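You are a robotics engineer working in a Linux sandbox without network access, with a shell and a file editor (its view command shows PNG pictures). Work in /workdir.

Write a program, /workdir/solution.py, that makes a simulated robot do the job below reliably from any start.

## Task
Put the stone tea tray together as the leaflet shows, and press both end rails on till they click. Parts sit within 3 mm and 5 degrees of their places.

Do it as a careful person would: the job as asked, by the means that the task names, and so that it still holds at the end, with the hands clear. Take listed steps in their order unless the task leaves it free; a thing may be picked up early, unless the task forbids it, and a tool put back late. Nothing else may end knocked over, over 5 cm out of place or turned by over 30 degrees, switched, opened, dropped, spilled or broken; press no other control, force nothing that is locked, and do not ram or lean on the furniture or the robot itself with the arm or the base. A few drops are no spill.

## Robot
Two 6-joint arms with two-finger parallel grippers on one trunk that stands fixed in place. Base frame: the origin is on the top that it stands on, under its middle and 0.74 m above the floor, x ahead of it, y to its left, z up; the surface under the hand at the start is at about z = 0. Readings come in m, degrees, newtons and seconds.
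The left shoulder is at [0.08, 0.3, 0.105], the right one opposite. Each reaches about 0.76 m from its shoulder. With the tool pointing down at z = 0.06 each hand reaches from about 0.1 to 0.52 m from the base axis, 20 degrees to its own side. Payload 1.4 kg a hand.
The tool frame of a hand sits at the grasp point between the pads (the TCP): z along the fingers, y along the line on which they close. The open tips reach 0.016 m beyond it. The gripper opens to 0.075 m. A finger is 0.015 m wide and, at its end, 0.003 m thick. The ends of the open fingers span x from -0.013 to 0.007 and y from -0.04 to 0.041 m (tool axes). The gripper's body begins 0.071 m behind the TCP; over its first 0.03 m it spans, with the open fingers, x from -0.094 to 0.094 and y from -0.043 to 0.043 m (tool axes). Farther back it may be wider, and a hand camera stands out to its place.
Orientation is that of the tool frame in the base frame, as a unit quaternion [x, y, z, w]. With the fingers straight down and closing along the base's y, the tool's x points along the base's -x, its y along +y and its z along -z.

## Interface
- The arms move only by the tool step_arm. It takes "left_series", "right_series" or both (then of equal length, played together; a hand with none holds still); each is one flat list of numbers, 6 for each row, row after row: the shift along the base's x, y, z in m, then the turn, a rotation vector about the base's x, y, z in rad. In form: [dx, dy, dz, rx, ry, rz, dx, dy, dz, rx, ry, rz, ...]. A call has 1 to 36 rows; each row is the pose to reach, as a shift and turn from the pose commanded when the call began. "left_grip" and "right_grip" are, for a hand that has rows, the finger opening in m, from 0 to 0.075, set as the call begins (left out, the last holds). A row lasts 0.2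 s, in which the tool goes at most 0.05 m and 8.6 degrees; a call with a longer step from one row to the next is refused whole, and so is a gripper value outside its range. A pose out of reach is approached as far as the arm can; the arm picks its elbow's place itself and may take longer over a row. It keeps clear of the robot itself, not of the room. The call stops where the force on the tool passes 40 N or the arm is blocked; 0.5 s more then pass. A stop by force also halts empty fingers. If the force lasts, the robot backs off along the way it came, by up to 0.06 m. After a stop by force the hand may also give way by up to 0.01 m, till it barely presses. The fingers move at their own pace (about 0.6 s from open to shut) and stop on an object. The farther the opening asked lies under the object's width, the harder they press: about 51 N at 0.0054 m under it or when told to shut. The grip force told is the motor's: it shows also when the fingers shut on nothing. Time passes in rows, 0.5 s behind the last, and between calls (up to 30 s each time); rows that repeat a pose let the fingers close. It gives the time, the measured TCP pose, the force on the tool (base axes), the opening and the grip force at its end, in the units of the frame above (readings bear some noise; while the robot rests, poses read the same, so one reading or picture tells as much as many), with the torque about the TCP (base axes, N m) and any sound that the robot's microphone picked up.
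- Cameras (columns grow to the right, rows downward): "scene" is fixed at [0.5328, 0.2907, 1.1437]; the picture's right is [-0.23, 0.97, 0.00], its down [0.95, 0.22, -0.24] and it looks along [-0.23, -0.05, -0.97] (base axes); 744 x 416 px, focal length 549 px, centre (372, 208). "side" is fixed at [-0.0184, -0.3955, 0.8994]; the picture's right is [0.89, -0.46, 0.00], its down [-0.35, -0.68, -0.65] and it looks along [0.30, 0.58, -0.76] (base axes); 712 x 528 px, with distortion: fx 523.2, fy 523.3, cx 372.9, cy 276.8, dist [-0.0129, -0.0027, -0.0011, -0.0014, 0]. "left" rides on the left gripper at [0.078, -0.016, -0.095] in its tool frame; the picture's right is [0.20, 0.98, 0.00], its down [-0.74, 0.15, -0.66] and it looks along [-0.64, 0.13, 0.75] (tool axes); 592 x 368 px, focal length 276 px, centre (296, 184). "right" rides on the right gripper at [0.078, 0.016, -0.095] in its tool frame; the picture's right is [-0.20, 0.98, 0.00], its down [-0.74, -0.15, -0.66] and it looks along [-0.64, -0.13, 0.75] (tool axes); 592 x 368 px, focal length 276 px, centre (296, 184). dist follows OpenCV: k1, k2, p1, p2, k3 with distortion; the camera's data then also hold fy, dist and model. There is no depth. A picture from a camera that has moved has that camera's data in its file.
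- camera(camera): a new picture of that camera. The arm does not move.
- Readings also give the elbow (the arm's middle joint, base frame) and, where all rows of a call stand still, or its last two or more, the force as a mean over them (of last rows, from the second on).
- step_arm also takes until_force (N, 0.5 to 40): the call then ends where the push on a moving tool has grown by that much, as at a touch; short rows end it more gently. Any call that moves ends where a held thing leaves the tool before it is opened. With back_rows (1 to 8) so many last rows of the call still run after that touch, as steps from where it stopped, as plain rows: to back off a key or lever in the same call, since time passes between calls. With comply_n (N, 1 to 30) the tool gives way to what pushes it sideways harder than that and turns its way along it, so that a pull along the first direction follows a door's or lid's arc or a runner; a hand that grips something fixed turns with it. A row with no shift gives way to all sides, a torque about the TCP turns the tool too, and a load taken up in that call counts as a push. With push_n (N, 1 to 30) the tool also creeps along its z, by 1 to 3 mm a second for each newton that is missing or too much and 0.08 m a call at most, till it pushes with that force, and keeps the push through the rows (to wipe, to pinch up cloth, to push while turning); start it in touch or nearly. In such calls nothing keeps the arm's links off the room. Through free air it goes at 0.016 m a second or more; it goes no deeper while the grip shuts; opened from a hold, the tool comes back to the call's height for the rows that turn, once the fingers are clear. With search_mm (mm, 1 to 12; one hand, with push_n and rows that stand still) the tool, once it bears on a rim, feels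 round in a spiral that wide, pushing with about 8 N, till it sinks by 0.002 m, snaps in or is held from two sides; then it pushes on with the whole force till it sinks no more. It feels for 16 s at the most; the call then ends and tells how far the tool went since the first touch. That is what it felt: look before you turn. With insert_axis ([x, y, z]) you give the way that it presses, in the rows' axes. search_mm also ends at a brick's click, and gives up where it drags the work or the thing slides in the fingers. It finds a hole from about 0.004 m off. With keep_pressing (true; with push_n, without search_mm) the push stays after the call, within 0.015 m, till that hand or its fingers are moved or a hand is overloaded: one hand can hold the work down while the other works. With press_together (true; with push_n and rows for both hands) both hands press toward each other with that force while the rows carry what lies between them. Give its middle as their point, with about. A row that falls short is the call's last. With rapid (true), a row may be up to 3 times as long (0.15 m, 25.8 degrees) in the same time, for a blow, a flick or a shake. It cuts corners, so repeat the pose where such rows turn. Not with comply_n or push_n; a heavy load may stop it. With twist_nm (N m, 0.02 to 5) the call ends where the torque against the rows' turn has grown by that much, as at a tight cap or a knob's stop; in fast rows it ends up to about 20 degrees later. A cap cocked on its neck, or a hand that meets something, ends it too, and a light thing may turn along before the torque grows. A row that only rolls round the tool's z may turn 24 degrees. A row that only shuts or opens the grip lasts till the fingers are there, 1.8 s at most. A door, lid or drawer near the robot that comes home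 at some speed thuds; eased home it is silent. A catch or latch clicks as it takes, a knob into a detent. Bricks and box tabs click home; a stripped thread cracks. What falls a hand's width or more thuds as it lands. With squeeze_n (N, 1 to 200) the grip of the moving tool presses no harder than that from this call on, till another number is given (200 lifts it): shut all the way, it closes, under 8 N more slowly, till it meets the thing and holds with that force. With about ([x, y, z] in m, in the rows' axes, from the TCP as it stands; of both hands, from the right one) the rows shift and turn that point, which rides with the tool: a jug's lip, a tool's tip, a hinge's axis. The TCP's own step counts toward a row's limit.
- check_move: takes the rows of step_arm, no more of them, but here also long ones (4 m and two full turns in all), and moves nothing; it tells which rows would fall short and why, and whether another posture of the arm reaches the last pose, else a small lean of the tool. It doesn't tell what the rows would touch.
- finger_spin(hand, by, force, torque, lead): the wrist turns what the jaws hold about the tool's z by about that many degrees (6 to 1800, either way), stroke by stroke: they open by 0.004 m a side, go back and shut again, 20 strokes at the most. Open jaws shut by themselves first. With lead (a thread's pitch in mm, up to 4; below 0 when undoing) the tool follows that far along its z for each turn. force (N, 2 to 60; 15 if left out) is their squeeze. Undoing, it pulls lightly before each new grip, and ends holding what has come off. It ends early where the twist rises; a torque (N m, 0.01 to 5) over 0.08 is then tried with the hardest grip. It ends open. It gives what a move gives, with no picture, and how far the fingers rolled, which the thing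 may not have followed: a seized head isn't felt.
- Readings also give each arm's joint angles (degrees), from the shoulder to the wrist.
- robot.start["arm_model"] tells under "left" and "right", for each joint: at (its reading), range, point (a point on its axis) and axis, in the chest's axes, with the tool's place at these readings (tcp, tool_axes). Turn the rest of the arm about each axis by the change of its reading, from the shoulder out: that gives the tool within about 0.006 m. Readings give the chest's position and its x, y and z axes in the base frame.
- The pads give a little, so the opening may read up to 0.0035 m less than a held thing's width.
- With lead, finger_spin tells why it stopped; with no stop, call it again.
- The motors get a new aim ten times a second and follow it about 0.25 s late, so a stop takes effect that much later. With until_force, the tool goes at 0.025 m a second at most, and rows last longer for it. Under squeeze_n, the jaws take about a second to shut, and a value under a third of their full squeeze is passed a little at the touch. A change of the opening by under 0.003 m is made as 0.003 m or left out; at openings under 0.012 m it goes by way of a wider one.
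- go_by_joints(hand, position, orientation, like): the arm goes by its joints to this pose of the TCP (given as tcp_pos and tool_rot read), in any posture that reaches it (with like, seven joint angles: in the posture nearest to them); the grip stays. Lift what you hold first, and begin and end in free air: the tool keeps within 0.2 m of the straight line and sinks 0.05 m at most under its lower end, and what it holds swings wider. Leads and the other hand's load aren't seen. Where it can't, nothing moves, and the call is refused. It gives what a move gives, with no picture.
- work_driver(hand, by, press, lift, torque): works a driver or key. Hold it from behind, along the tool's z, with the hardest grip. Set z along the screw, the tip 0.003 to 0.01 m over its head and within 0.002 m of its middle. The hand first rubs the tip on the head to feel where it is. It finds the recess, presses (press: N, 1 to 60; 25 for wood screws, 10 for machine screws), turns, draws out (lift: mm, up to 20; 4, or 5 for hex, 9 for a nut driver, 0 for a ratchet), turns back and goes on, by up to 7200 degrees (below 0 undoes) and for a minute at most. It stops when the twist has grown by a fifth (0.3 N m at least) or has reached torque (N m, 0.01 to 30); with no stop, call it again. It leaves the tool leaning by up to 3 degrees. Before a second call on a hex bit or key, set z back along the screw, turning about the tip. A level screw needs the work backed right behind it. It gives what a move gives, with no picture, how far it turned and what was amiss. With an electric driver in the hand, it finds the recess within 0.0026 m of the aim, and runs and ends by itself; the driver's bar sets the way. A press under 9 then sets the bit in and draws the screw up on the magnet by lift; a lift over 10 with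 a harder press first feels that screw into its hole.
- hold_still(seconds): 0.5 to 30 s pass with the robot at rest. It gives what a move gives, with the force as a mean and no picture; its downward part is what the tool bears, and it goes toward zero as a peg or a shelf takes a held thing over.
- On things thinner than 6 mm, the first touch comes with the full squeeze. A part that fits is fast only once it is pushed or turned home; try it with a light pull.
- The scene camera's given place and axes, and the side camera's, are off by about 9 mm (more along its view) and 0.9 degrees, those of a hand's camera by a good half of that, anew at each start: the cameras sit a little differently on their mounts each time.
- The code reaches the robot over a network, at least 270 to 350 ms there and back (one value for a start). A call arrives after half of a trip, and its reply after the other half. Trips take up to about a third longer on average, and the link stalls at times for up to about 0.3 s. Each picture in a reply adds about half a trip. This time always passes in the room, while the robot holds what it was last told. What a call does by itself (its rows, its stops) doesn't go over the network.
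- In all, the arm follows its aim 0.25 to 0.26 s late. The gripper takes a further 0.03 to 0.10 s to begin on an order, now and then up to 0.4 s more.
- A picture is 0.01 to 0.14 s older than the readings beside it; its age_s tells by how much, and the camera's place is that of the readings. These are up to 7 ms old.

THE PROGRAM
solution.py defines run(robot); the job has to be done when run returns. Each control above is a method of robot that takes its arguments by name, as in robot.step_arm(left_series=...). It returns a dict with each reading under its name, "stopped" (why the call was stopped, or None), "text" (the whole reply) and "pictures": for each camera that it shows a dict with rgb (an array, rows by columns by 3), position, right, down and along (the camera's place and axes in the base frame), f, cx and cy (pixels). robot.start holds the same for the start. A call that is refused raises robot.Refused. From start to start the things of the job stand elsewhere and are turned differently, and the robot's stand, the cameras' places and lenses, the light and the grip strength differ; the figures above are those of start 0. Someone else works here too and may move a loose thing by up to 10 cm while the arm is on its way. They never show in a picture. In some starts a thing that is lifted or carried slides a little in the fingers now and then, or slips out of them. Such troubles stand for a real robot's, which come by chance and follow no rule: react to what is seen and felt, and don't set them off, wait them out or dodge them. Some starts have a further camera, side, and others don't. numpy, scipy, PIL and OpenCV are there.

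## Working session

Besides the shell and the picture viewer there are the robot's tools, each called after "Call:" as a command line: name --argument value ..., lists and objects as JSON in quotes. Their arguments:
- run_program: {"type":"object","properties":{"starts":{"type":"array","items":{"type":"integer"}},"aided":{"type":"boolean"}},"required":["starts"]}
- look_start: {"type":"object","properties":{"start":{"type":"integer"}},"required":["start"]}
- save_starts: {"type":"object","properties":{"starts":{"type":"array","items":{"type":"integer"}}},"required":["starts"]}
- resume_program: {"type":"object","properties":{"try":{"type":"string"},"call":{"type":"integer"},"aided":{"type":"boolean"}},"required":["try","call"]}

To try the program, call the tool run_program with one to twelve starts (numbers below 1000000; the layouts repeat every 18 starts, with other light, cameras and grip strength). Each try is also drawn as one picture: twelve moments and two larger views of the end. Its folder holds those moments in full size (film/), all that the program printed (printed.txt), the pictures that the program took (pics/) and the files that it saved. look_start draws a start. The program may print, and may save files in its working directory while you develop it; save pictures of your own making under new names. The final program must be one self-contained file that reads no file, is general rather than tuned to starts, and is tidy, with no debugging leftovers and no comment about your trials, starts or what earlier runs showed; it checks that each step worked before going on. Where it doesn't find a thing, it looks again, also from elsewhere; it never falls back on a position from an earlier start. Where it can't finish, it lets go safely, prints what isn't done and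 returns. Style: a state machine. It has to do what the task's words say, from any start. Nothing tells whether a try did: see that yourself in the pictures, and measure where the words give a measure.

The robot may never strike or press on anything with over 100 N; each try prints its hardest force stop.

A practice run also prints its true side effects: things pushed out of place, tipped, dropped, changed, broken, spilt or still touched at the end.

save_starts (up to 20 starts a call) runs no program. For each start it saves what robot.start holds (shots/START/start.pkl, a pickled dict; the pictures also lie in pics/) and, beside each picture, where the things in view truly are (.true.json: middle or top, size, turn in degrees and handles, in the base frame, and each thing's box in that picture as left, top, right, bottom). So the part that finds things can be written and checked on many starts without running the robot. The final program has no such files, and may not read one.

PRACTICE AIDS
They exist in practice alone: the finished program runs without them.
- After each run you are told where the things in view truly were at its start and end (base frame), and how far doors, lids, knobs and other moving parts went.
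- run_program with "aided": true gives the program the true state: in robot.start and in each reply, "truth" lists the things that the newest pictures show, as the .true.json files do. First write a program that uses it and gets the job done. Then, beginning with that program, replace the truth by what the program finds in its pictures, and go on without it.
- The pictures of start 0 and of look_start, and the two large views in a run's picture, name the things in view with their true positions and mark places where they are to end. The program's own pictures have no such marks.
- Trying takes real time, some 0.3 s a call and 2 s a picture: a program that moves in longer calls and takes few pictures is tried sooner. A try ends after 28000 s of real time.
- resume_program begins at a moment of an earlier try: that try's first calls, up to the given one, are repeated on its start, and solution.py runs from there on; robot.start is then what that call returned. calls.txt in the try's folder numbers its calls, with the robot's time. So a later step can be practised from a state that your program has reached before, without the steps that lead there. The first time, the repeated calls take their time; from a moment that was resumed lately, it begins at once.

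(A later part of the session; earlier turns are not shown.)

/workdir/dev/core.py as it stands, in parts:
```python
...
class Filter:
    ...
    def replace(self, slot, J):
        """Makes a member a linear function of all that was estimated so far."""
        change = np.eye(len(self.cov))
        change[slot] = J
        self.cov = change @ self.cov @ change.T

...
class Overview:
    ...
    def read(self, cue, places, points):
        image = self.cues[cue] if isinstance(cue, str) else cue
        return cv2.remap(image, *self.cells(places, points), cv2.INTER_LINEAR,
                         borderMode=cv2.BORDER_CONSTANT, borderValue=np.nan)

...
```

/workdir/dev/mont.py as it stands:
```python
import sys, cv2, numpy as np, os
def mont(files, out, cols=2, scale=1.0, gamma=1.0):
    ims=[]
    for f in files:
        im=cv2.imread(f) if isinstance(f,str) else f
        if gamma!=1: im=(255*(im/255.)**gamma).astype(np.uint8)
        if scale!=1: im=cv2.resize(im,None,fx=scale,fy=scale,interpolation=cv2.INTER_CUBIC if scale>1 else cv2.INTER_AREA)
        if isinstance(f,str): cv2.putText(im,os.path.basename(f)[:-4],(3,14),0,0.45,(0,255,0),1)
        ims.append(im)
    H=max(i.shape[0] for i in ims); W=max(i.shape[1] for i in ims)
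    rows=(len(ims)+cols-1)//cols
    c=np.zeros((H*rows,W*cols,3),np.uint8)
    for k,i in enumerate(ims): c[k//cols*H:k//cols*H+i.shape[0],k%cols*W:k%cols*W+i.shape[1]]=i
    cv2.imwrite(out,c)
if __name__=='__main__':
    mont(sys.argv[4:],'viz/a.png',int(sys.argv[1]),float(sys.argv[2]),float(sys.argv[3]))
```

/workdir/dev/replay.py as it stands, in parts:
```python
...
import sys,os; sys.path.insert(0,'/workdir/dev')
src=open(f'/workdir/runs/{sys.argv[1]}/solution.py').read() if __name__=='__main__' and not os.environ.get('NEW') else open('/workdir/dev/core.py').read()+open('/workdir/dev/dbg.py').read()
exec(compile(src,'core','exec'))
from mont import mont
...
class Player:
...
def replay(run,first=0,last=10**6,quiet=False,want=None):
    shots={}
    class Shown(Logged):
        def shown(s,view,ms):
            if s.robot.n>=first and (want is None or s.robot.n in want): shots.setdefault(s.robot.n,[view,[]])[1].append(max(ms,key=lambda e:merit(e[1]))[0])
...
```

```bash
cd /workdir && dev/show 030_start10 66 90 150 | grep -v glide; dev/show 030_start10 125 153 150 | grep -v glide; grep -A22 -m1 "plan bearer" runs/029_start10/log.txt | grep -v glide | cut -c1-150
```

```text
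67 211     bearer OK q0.89/0.9/166 [ 0.3  0.7 -0.8  0.  -0.1 -0. ] true-est [ 5.9  4.  11.6 -0. ] TILT 8
69 215     bearer OK q0.83/0.8/150 [ 0.2 -0.2 -0.7 -0.  -0.1 -0.1] true-est [ 6.7  3.8 11.7 -0. ] TILT 8
69 215 GRASP
71 219 ALIGN
73 222     bearer OK q0.92/0.9/73 [ 0.6 -0.1 -0.5 -0.3 -0.1 -0.1] true-est [ 5.9  3.6  0.9 -0.4] TILT 1
73 222     stone tray OK q0.98/1.0/157 [-0.5  0.5  0.4  0.   0.1 -0. ] true-est [ 2.9 -6.1  0.2 -0.3]
75 225     bearer OK q0.90/0.9/73 [ 0.  0.  0. -0. -0. -0.] true-est [ 5.9  2.1 -0.  -0.6]
75 225     stone tray OK q0.98/1.0/151 [ 0.4  0.   0.5 -0.   0.   0. ] true-est [ 2.9 -6.1  0.1 -0.4]
75 225 INSERT
76 231       stroke (17, 28, -2.5) h 27.5 STUCK
76 231    height 27.5 force [0.7, -0.1, 3.5]
78 235 SETBACK the bearer stays 27 mm above its seat
78 235 ALIGN
80 237     bearer OK q0.91/0.9/73 [ 0.1 -0.  -0.1 -0.1  0.1 -0. ] true-est [ 5.8  4.4  0.3 -0.1] TILT 1
80 237     stone tray OK q0.98/1.0/158 [-1.1  0.7  0.   0.   0.  -0.1] true-est [ 3.2 -6.4  0.1 -0.3]
82 240     bearer OK q0.91/0.9/73 [0. 0. 0. 0. 0. 0.] true-est [ 5.9  3.2  0.9 -0.2] TILT 1
82 240     stone tray OK q0.97/1.0/150 [ 0.2  0.2  0.   0.  -0.  -0. ] true-est [ 3.1 -6.4  0.1 -0.3]
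82 240 INSERT
83 246       stroke (17, 28, -2.5) h 18.8 
84 248       stroke (17, 26, 2) h 19.6 
85 253       stroke (13, 16, 1.5) h 14.2 
86 255    height 0.1 force [-0.7, -0.4, 0.4]
89 261 INSPECT
126 353     bearer OK q0.85/0.8/175 [ 0.1  0.2  0.   0.  -0.1  0. ] true-est [-16.    1.7   2.3  -0.3]
128 356     bearer OK q0.82/0.7/141 q0.81/0.7/140 [-0.3 -0.6 -0.1 -0.  -0.  -0.1] true-est [-15.8   1.7   2.3  -0.2]
130 359     bearer OK q0.84/0.7/139 [ 0.  -0.   0.2 -0.  -0.   0. ] true-est [-15.8   1.7   2.3  -0.2]
130 359 GRASP
132 364 ALIGN
134 368     bearer OK q0.81/0.6/67 [ 0.3 -0.   0.  -0.3 -0.2  0.1] true-est [-16.4   2.8   3.   -0.5] TILT 1
134 368     stone tray OK q0.93/0.9/215 [ 1.   0.6 -0.7  0.2 -0.2  0. ] true-est [ 3.  -7.7  0.5 -0.4]
136 370     bearer OK q0.82/0.7/67 [ 0. -0.  0. -0.  0.  0.] true-est [-15.5   3.6   2.9  -0.5] TILT 1
136 370     stone tray OK q0.92/1.0/207 [-0.5  0.9 -0.2  0.1 -0.  -0.1] true-est [ 3.1 -7.9  0.5 -0.4]
136 370 INSERT
137 376       stroke (17, 28, -2.5) h 27.0 STUCK
137 376    height 27.0 force [0.7, 0.1, 3.5]
139 380 SETBACK the bearer stays 27 mm above its seat
139 380 ALIGN
141 382     bearer OK q0.58/0.3/68 q0.79/0.7/66 [ 0.4 -0.   0.6 -0.1  0.1 -0.1] true-est [-16.9   3.5   0.9  -0.1] TILT 1
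141 382     stone tray OK q0.91/0.9/216 [ 0.1  0.4 -0.4  0.1 -0.  -0. ] true-est [ 3.1 -7.9  0.5 -0.4]
143 385     bearer OK q0.84/0.8/67 [-0.  0. -0.  0. -0. -0.] true-est [-16.5   3.5   1.   -0.3] TILT 1
143 385     stone tray OK q0.92/1.0/207 [-0.3  0.1  0.1  0.   0.  -0. ] true-est [ 3.2 -8.   0.5 -0.4]
143 385 INSERT
144 391       stroke (17, 28, -2.5) h 27.2 STUCK
144 391    height 27.2 force [1.8, -0.4, 4.1]
146 394 SETBACK the bearer stays 27 mm above its seat
146 394 ALIGN
148 397     bearer OK q0.79/0.7/66 [ 0.  -0.  -0.1 -0.   0.2 -0. ] true-est [-16.8   3.4   2.   -0.4] TILT 1
148 397     stone tray OK q0.91/0.9/217 [ 0.3  0.4 -0.3  0.1 -0.   0. ] true-est [ 3.1 -8.   0.5 -0.4]
150 399     bearer OK q0.80/0.7/66 [-0.  0.  0.  0.  0.  0.] true-est [-16.7   2.9   2.2  -0.4] TILT 2
150 399     stone tray OK q0.92/1.0/210 [ 0.1  0.3 -0.2  0.1 -0.   0. ] true-est [ 3.2 -8.1  0.6 -0.4]
150 399 INSERT
151 405       stroke (17, 28, -2.5) h 26.8 STUCK
151 405    height 26.8 force [-0.8, 0.9, 2.3]
153 409 SETBACK the bearer stays 27 mm above its seat
153 409 ALIGN
153 409 SETBACK the bearer doesn't go in with this grasp
153 409 PUT_DOWN
153 409 SET_ASIDE
71 198    plan bearer left cost 0.1  lean 0 off 38 roll 0 at [387. 574.  -0.]
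73 204     bearer OK q0.88/0.9/191 [-0.3  0.8  0.8  0.1 -0.2  0.1] true-est [-3.5  3.   1.5  0.8]
75 208     bearer OK q0.74/0.7/161 q0.72/0.7/162 [ 0.1  0.5  0.3  0.  -0.1  0.1] true-est [-3.4  2.8  1.4  0.8]
75 208 GRASP
77 212 ALIGN
79 218     bearer OK q0.85/0.8/74 [ 0.   0.1  0.3  0.  -0.   0.1] true-est [-2.2  3.4  3.4  0.6] TILT 1
79 218     stone tray OK q0.98/1.0/153 [ 0.   0.2 -0.4  0.  -0.1 -0.1] true-est [ 2.9  1.   1.2 -0.2]
81 220     bearer OK q0.87/0.8/74 [ 0. -0.  0. -0.  0. -0.] true-est [-1.6  3.4  2.7  0.5]
81 220     stone tray OK q0.97/1.0/150 [-0.  -0.1  0.  -0.   0.   0. ] true-est [ 2.9  1.   1.2 -0.2]
81 220 INSERT
82 226       stroke (17, 28, -2.5) h 19.6 
83 228       stroke (17, 26, 2) h 19.5 
84 233       stroke (13, 16, 1.5) h 13.6 
85 236    height -0.9 force [-0.7, -0.7, 1.5]
88 241 INSPECT
90 244     stone tray OK q0.96/0.9/270 [-0.4 -0.4  0.2 -0.   0.1  0. ] true-est [ 3.   1.1  1.2 -0.2]
90 244     bearer OK q0.87/0.9/215 [-0.6 -0.3 -0.4  0.1 -0.  -0. ] true-est [-1.2  3.5  1.7  0.8]
90 244    off [-0.6 -0.3 -0.4] ends z [-0.4 -0.3]
```

```bash
cd /workdir && dev/ev 030_start0; dev/show 030_start0 60 105 150 | grep -v glide | grep -E "stroke|true-est" | cut -c1-130 | head -24;  python3 dev/replay.py 030_start10 116,118,120,161 >/dev/null
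```

```text
44 145 recognise 0 0.86
44 145 plan bearer left cost 0.2 lean 0 off 38 roll 0 at [251. 622. 0.]
52 168 DROP bearer [396. 224. 97.] 5
54 171 now [([396.0, 219.0, 44.0], -81.0, 17)]
54 171 SETBACK dropped on purpose
58 182 SEARCH
61 194 comb [417. 225. 45. -1. -16. 9.] 1 0.92
63 197 recognise 0 0.86
63 197 plan bearer left cost 0.1 lean 0 off 38 roll 0 at [415. 225. 44.]
76 225 SETBACK the bearer stays 26 mm above its seat
83 240 SETBACK the bearer stays 27 mm above its seat
90 255 SETBACK the bearer stays 26 mm above its seat
90 255 SETBACK the bearer doesn't go in with this grasp
90 255 PUT_DOWN
98 273 recognise 0 0.71
100 278 recognise 0 0.91
100 278 plan bearer left cost 0.0 lean 0 off 38 roll 0 at [183. 75. 0.]
117 319 INSPECT
124 342 recognise 0 0.86
124 342 plan bearer left cost 1.4 lean 8 off 40 roll 0 at [394. 665. -0.]
136 367 DROP bearer [433. 505. 116.] 179
137 368 ! step_arm None heard: thud
138 370 now [([449.0, 471.0, 20.0], 87.0, 173)]
138 370 SETBACK dropped on purpose
142 381 SEARCH
144 390 comb [ 471. 465. 13. -18. -4. -177.] 45 0.49 0.47 0.44 0.43 0.43 0.41 0.40 0.38
146 397 recognise None 0.54
148 404 recognise None 0.49
148 404 SETBACK no bearer is found where one was seen
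151 416 SEARCH
153 425 comb [424. 472. 8. -1. 4. 178.] 45 0.47 0.47 0.46 0.46 0.44 0.44 0.43 0.43
155 432 recognise 3 0.81
157 437 recognise 3 0.81
157 437 plan bearer left cost 6.7 relay lean 0 off 38 roll 0 at [438. 473. 8.]
165 452 HAND_OVER
181 506 PUT_DOWN
191 527 recognise 0 0.79
193 531 recognise 3 0.90
195 536 recognise 0 0.87
235 536 plan bearer left cost 0.3 lean 0 off 38 roll 0 at [ 138. -175. 0.]
257 619 INSPECT
264 645 recognise 0 0.91
276 645 plan end rail left cost 2.8 relay lean 10 off 48 roll 0 at [145. 387. 14.]
290 681 recognise 0 0.87
290 681 plan end rail left cost 0.1 lean 0 off 45 roll 0 at [166. 551. 11.]
297 698 DROP end rail [377. 133. 102.] 7
299 701 now [([387.0, 133.0, 66.0], -84.0, 0)]
299 701 SETBACK dropped on purpose
303 714 SEARCH
306 726 comb [377. 134. 62. 1. 1. 7.] 1 0.84
308 730 recognise 0 0.87
308 730 plan end rail left cost 0.1 lean 0 off 45 roll 0 at [378. 133. 64.]
328 785 INSPECT
334 802 ! step_arm None heard: snap
342 831 recognise 0 0.95
350 831 plan end rail left cost 0.0 lean 0 off 45 roll 0 at [131. 83. 14.]
358 852 DROP end rail [232. 125. 100.] 130
360 854 now [([244.0, 121.0, 23.0], -96.0, 93)]
360 854 SETBACK dropped on purpose
364 869 SEARCH
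367 884 comb [235. 110. 10. -3. 6. 125.] 45 0.63 0.62 0.59 0.58 0.57 0.56 0.56 0.56
369 890 recognise 4 0.97
371 895 recognise 0 0.56
373 899 recognise 1 0.88
373 899 SETBACK no end rail is found where one was seen
376 914 SEARCH
379 929 comb [239. 122. 55. -28. -3. 129.] 45 0.57 0.53 0.53 0.51 0.51 0.44 0.43 0.39
381 935 recognise 4 0.59
383 939 recognise 3 0.72
385 943 recognise 4 0.84
385 943 SETBACK no end rail is found where one was seen
389 961 SEARCH
393 978 comb [247. 129. 63. -31. 1. 131.] 45 0.53 0.53 0.51 0.47 0.44 0.43 0.42 0.41
395 984 recognise None 0.50
397 993 recognise 3 0.63
399 1002 recognise None 0.38
399 1002 SETBACK no end rail is found where one was seen
402 1013 SEARCH
405 1026 comb [257. 79. 70. 19. -26. 109.] 45 0.66 0.51 0.48 0.46 0.45 0.45 0.45 0.45
407 1033 recognise None 0.21
410 1044 recognise None 0.19
410 1044 SETBACK no end rail is found where one was seen
413 1060 SEARCH
416 1073 comb [235. 133. 51. -20. 25. 110.] 45 0.47 0.46 0.41 0.38 0.38 0.36 0.28 0.27
418 1080 recognise None 0.39
420 1085 recognise 1 0.57
422 1091 recognise None 0.54
422 1091 SETBACK no end rail is found where one was seen
425 1103 SEARCH
428 1116 comb [242. 136. 59. -36. -14. 118.] 19 0.83 0.46 0.45 0.37 0.34 0.34 0.34 0.31
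430 1123 recognise None 0.43
432 1126 recognise 5 0.56
434 1133 recognise None 0.00
434 1133 SETBACK no end rail is found where one was seen
438 1150 SEARCH
441 1163 comb None 45 0.69 0.62 0.49 0.49 0.45 0.40 0.39 0.39
443 1170 comb [206. 169. 42. -22. 10. 118.] 45 0.68 0.56 0.54 0.44 0.43 0.43 0.39 0.36
446 1184 recognise None 0.25
448 1188 recognise None 0.25
448 1188 SETBACK no end rail is found where one was seen
451 1203 SEARCH
454 1215 comb None 45 0.39 0.39 0.38 0.38 0.38 0.37 0.35 0.35
456 1222 comb None 45 0.50 0.49 0.48 0.40 0.39 0.38 0.34 0.33
458 1230 comb None 45 0.45 0.38 0.37 0.36 0.33 0.33 0.27 0.27
480 1320 SETBACK the end rail is not in sight
61 194     stone tray OK q0.95/0.9/183 [ 0.1 -0.2  0.  -0.  -0.1  0.1] true-est [ 1.3  2.   1.2 -0.5]
63 197     stone tray OK q0.90/0.9/113 [-0.3 -0.5  0.1 -0.   0.1 -0.1] true-est [ 1.3  1.9  1.2 -0.5]
63 197     bearer OK q0.89/0.8/163 [ 1.5 -0.8 -1.6  0.   0.   0.3] true-est [-13.8  -3.4  23.4  -0.4] TILT 17
65 202     bearer OK q0.76/0.7/190 q0.75/0.6/191 [ 0.1 -1.3 -0.9 -0.  -0.3  0.3] true-est [-12.   -3.4  23.6  -0.6] TILT 17
67 205     bearer OK q0.69/0.6/186 q0.68/0.6/186 [-0.2  0.4 -0.5  0.1 -0.   0.1] true-est [-11.7  -3.3  23.7  -0.7] TILT 17
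71 213     bearer OK q0.79/0.6/87 q0.77/0.6/88 q0.78/0.6/87 q0.81/0.6/87 [ 0.3  0.2 -0.4  0.1 -0.1  0.2] true-est [-15.7  -1.3   1
71 213     stone tray OK q0.95/1.0/203 [ 0.  -0.3  0.1 -0.   0.  -0.1] true-est [ 1.9  8.8  0.7 -0.4]
73 216     bearer OK q0.78/0.6/88 q0.79/0.6/88 q0.79/0.6/88 q0.79/0.6/88 [ 0.  0. -0. -0.  0.  0.] true-est [-15.9  -2.2   0.8  -0
73 216     stone tray OK q0.96/1.0/181 [-0.5 -0.5  0.3 -0.1  0.1  0. ] true-est [ 1.9  9.   0.7 -0.4]
74 222       stroke (17, 28, -2.5) h 26.1 STUCK
78 228     bearer OK q0.68/0.5/88 q0.77/0.7/87 q0.78/0.6/86 q0.78/0.6/86 [-0.  -0.  -0.9 -0.1  1.3 -0.1] true-est [-15.6  -1.    3
78 228     stone tray OK q0.95/1.0/200 [ 0.6 -0.1 -0.1 -0.  -0.1 -0.1] true-est [ 1.9  9.1  0.7 -0.4]
80 230     bearer OK q0.74/0.6/87 q0.75/0.6/86 q0.76/0.6/86 q0.76/0.6/86 [ 0.  0. -0.  0.  0.  0.] true-est [-15.8  -1.3   2.4  -0
80 230     stone tray OK q0.95/1.0/183 [ 0.  -0.  -0.2 -0.  -0.  -0. ] true-est [ 1.9  9.   0.7 -0.4]
81 236       stroke (17, 28, -2.5) h 27.0 STUCK
85 242     bearer OK q0.73/0.6/86 q0.73/0.6/86 q0.77/0.6/86 q0.77/0.6/86 [-0.1 -0.  -0.2 -0.1  0.3 -0.1] true-est [-16.3  -1.8   2
85 242     stone tray OK q0.94/1.0/205 [ 0.  -0.2 -0.3 -0.1 -0.  -0. ] true-est [ 1.9  9.   0.7 -0.4]
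87 245     bearer OK q0.73/0.6/84 q0.73/0.6/85 q0.74/0.6/85 q0.73/0.6/85 [ 0.  0. -0. -0. -0.  0.] true-est [-16.1  -1.4   1.5  -0
87 245     stone tray OK q0.92/1.0/187 [ 0.2  0.   0.   0.  -0.  -0. ] true-est [ 1.8  9.   0.7 -0.4]
88 251       stroke (17, 28, -2.5) h 26.3 STUCK
92 261     bearer OK q0.63/0.5/85 q0.65/0.6/86 q0.71/0.6/85 q0.72/0.6/84 [-0.1 -0.  -0.1 -0.1  0.2 -0. ] true-est [-23.5   7.8   2
98 273     bearer OK q0.71/0.7/248 [ 0.5 -0.1  0.3 -0.  -0.1 -0.2] true-est [-23.5   7.8   1.2  -0.7]
100 278     bearer OK q0.93/0.9/252 [-24.9   0.1   0.4   0.1  -0.2   0.1] true-est [ 1.9  8.   1.1 -0.8]
102 282     bearer OK q0.83/0.9/202 [ 0.3 -0.2  0.5  0.  -0.1 -0.1] true-est [ 1.9  8.3  1.  -0.7]
```

View /workdir/viz/a.png

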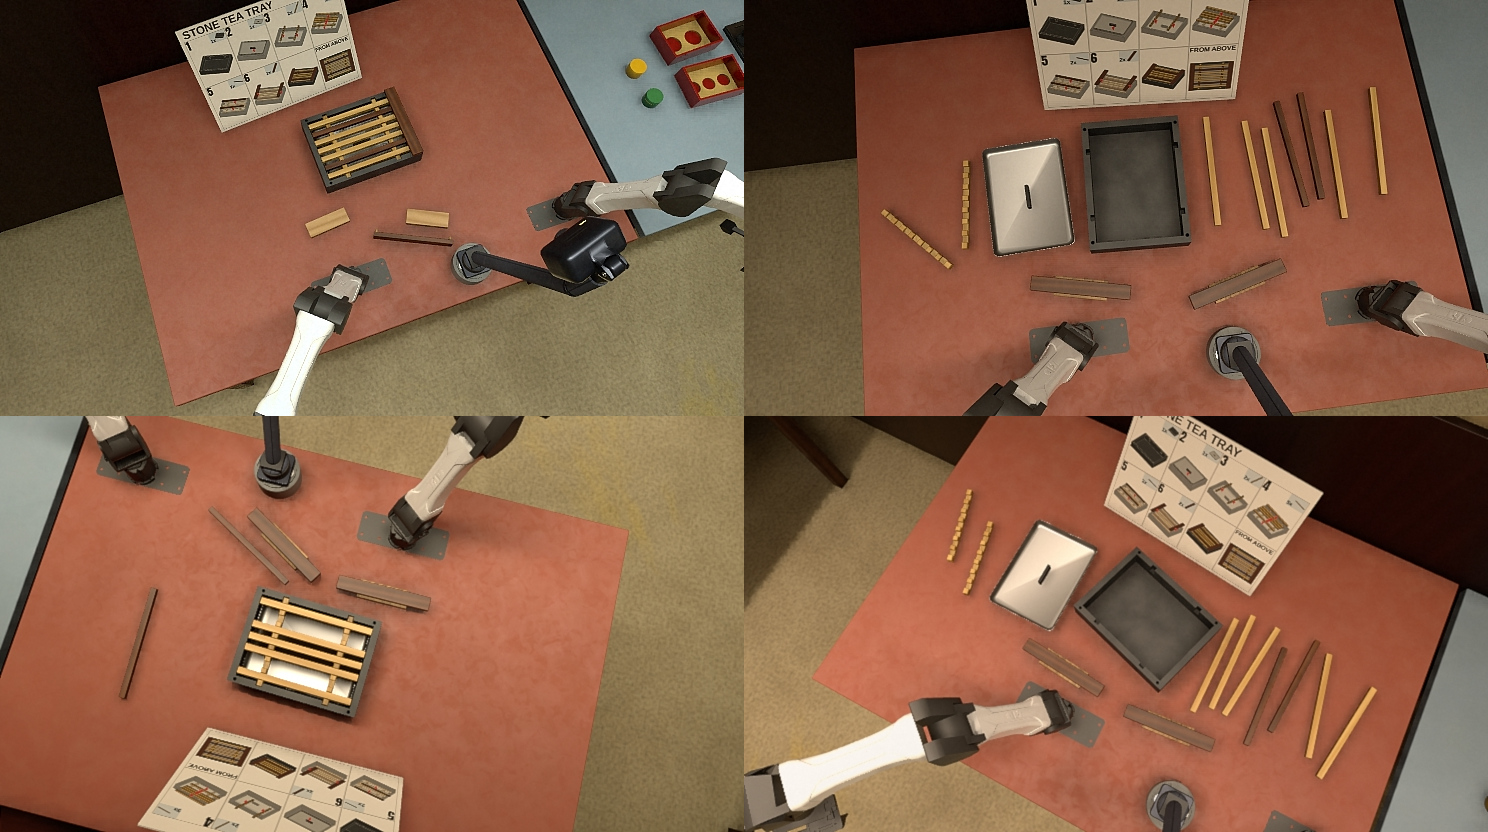

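```bash
cd /workdir && python3 - <<'EOF'
s=open('dev/replay.py').read()
s=s.replace("""src=open(f'/workdir/runs/{sys.argv[1]}/solution.py').read() if __name__=='__main__' and not os.environ.get('NEW') else open('/workdir/dev/core.py').read()+open('/workdir/dev/dbg.py').read()""","""src=open(f'/workdir/runs/{sys.argv[1]}/solution.py').read()
if os.environ.get('NEW'): src=open('/workdir/dev/core.py').read()+src[src.index('# ======== development'):]""")
s=s.replace("class Shown(Logged):","class Shown(globals().get('Dropping',Logged)):")
open('dev/replay.py','w').write(s)
EOF
python3 dev/replay.py 030_start0 367,369,371,373,381,385 | tail -1; dev/show 030_start0 360 373 220 | grep -v glide
```

```text
Setback: no end rail is found where one was seen.
360 854    now [([244.0, 121.0, 23.0], -96.0, 93)]
360 854 SETBACK dropped on purpose
360 854 RECOVER
361 856 TAKE_STOCK
364 869     stone tray OK q0.85/0.8/278 q0.85/0.8/278 q0.86/0.8/278 [ 0.  -0.   0.1 -0.   0.   0. ] true-est [ 1.  10.4  1.2 -0.4]
364 869    survey leaflet drip(321,486,0|126) pale(302,-69,0|118) pale(431,-254,16|118) pale(362,-14,176|118) pale(324,-181,0|117) pale(331,45,174|102) dark(242,-103,0|93) dark(329,-145,2|91) rail(143,386,84|111) rail(12
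364 869 CHOOSE
364 869 SEARCH
367 884     stone tray OK q0.92/1.0/64 [-0.6  0.6  0.6  0.2 -0.   0.1] true-est [ 1.  10.4  1.2 -0.4]
367 884    comb [235. 110.  10.  -3.   6. 125.] 45 0.63 0.62 0.59 0.58 0.57 0.56 0.56 0.56
367 884 EXAMINE
369 890     end rail OK q0.87/0.5/86 [-2.6  4.1  0.2 -6.   0.1 -0. ] true-est [ 0.2  4.6 38.1 49. ] TILT 93
369 890    recognise 4 0.97 0.58 0.63 0.40 0.27 0.41 0.50 0.35 0.40 0.41 0.72 0.77 0.61 0.77 0.36 0.59 0.55 0.54 0.56
371 895     end rail OK q0.62/0.4/72 [ -1.  -12.3   0.3  -0.2   0.   -0.2] true-est [ 0.8  7.5 24.9 49.2] TILT 93
371 895    recognise 0 0.56 0.31 0.56 0.47 0.32 0.48 0.49 0.31 0.49 0.36 0.83 0.86 0.80 0.83 0.86 0.79 0.15 0.63 0.42
373 899     end rail OK q0.98/-/34 [  0.   -7.3   5.3 -23.7   0.1  -0.7] true-est [  0.9 -15.1  12.8  43.5] TILT 93
373 899    recognise 1 0.88 0.62 0.56 0.41 0.38 0.60 0.98 0.28 0.36 0.85 0.61 0.67 0.95 0.61 0.66 0.96 0.62 0.64 0.70
373 899 SETBACK no end rail is found where one was seen
373 899 RECOVER
373 899 TAKE_STOCK
```

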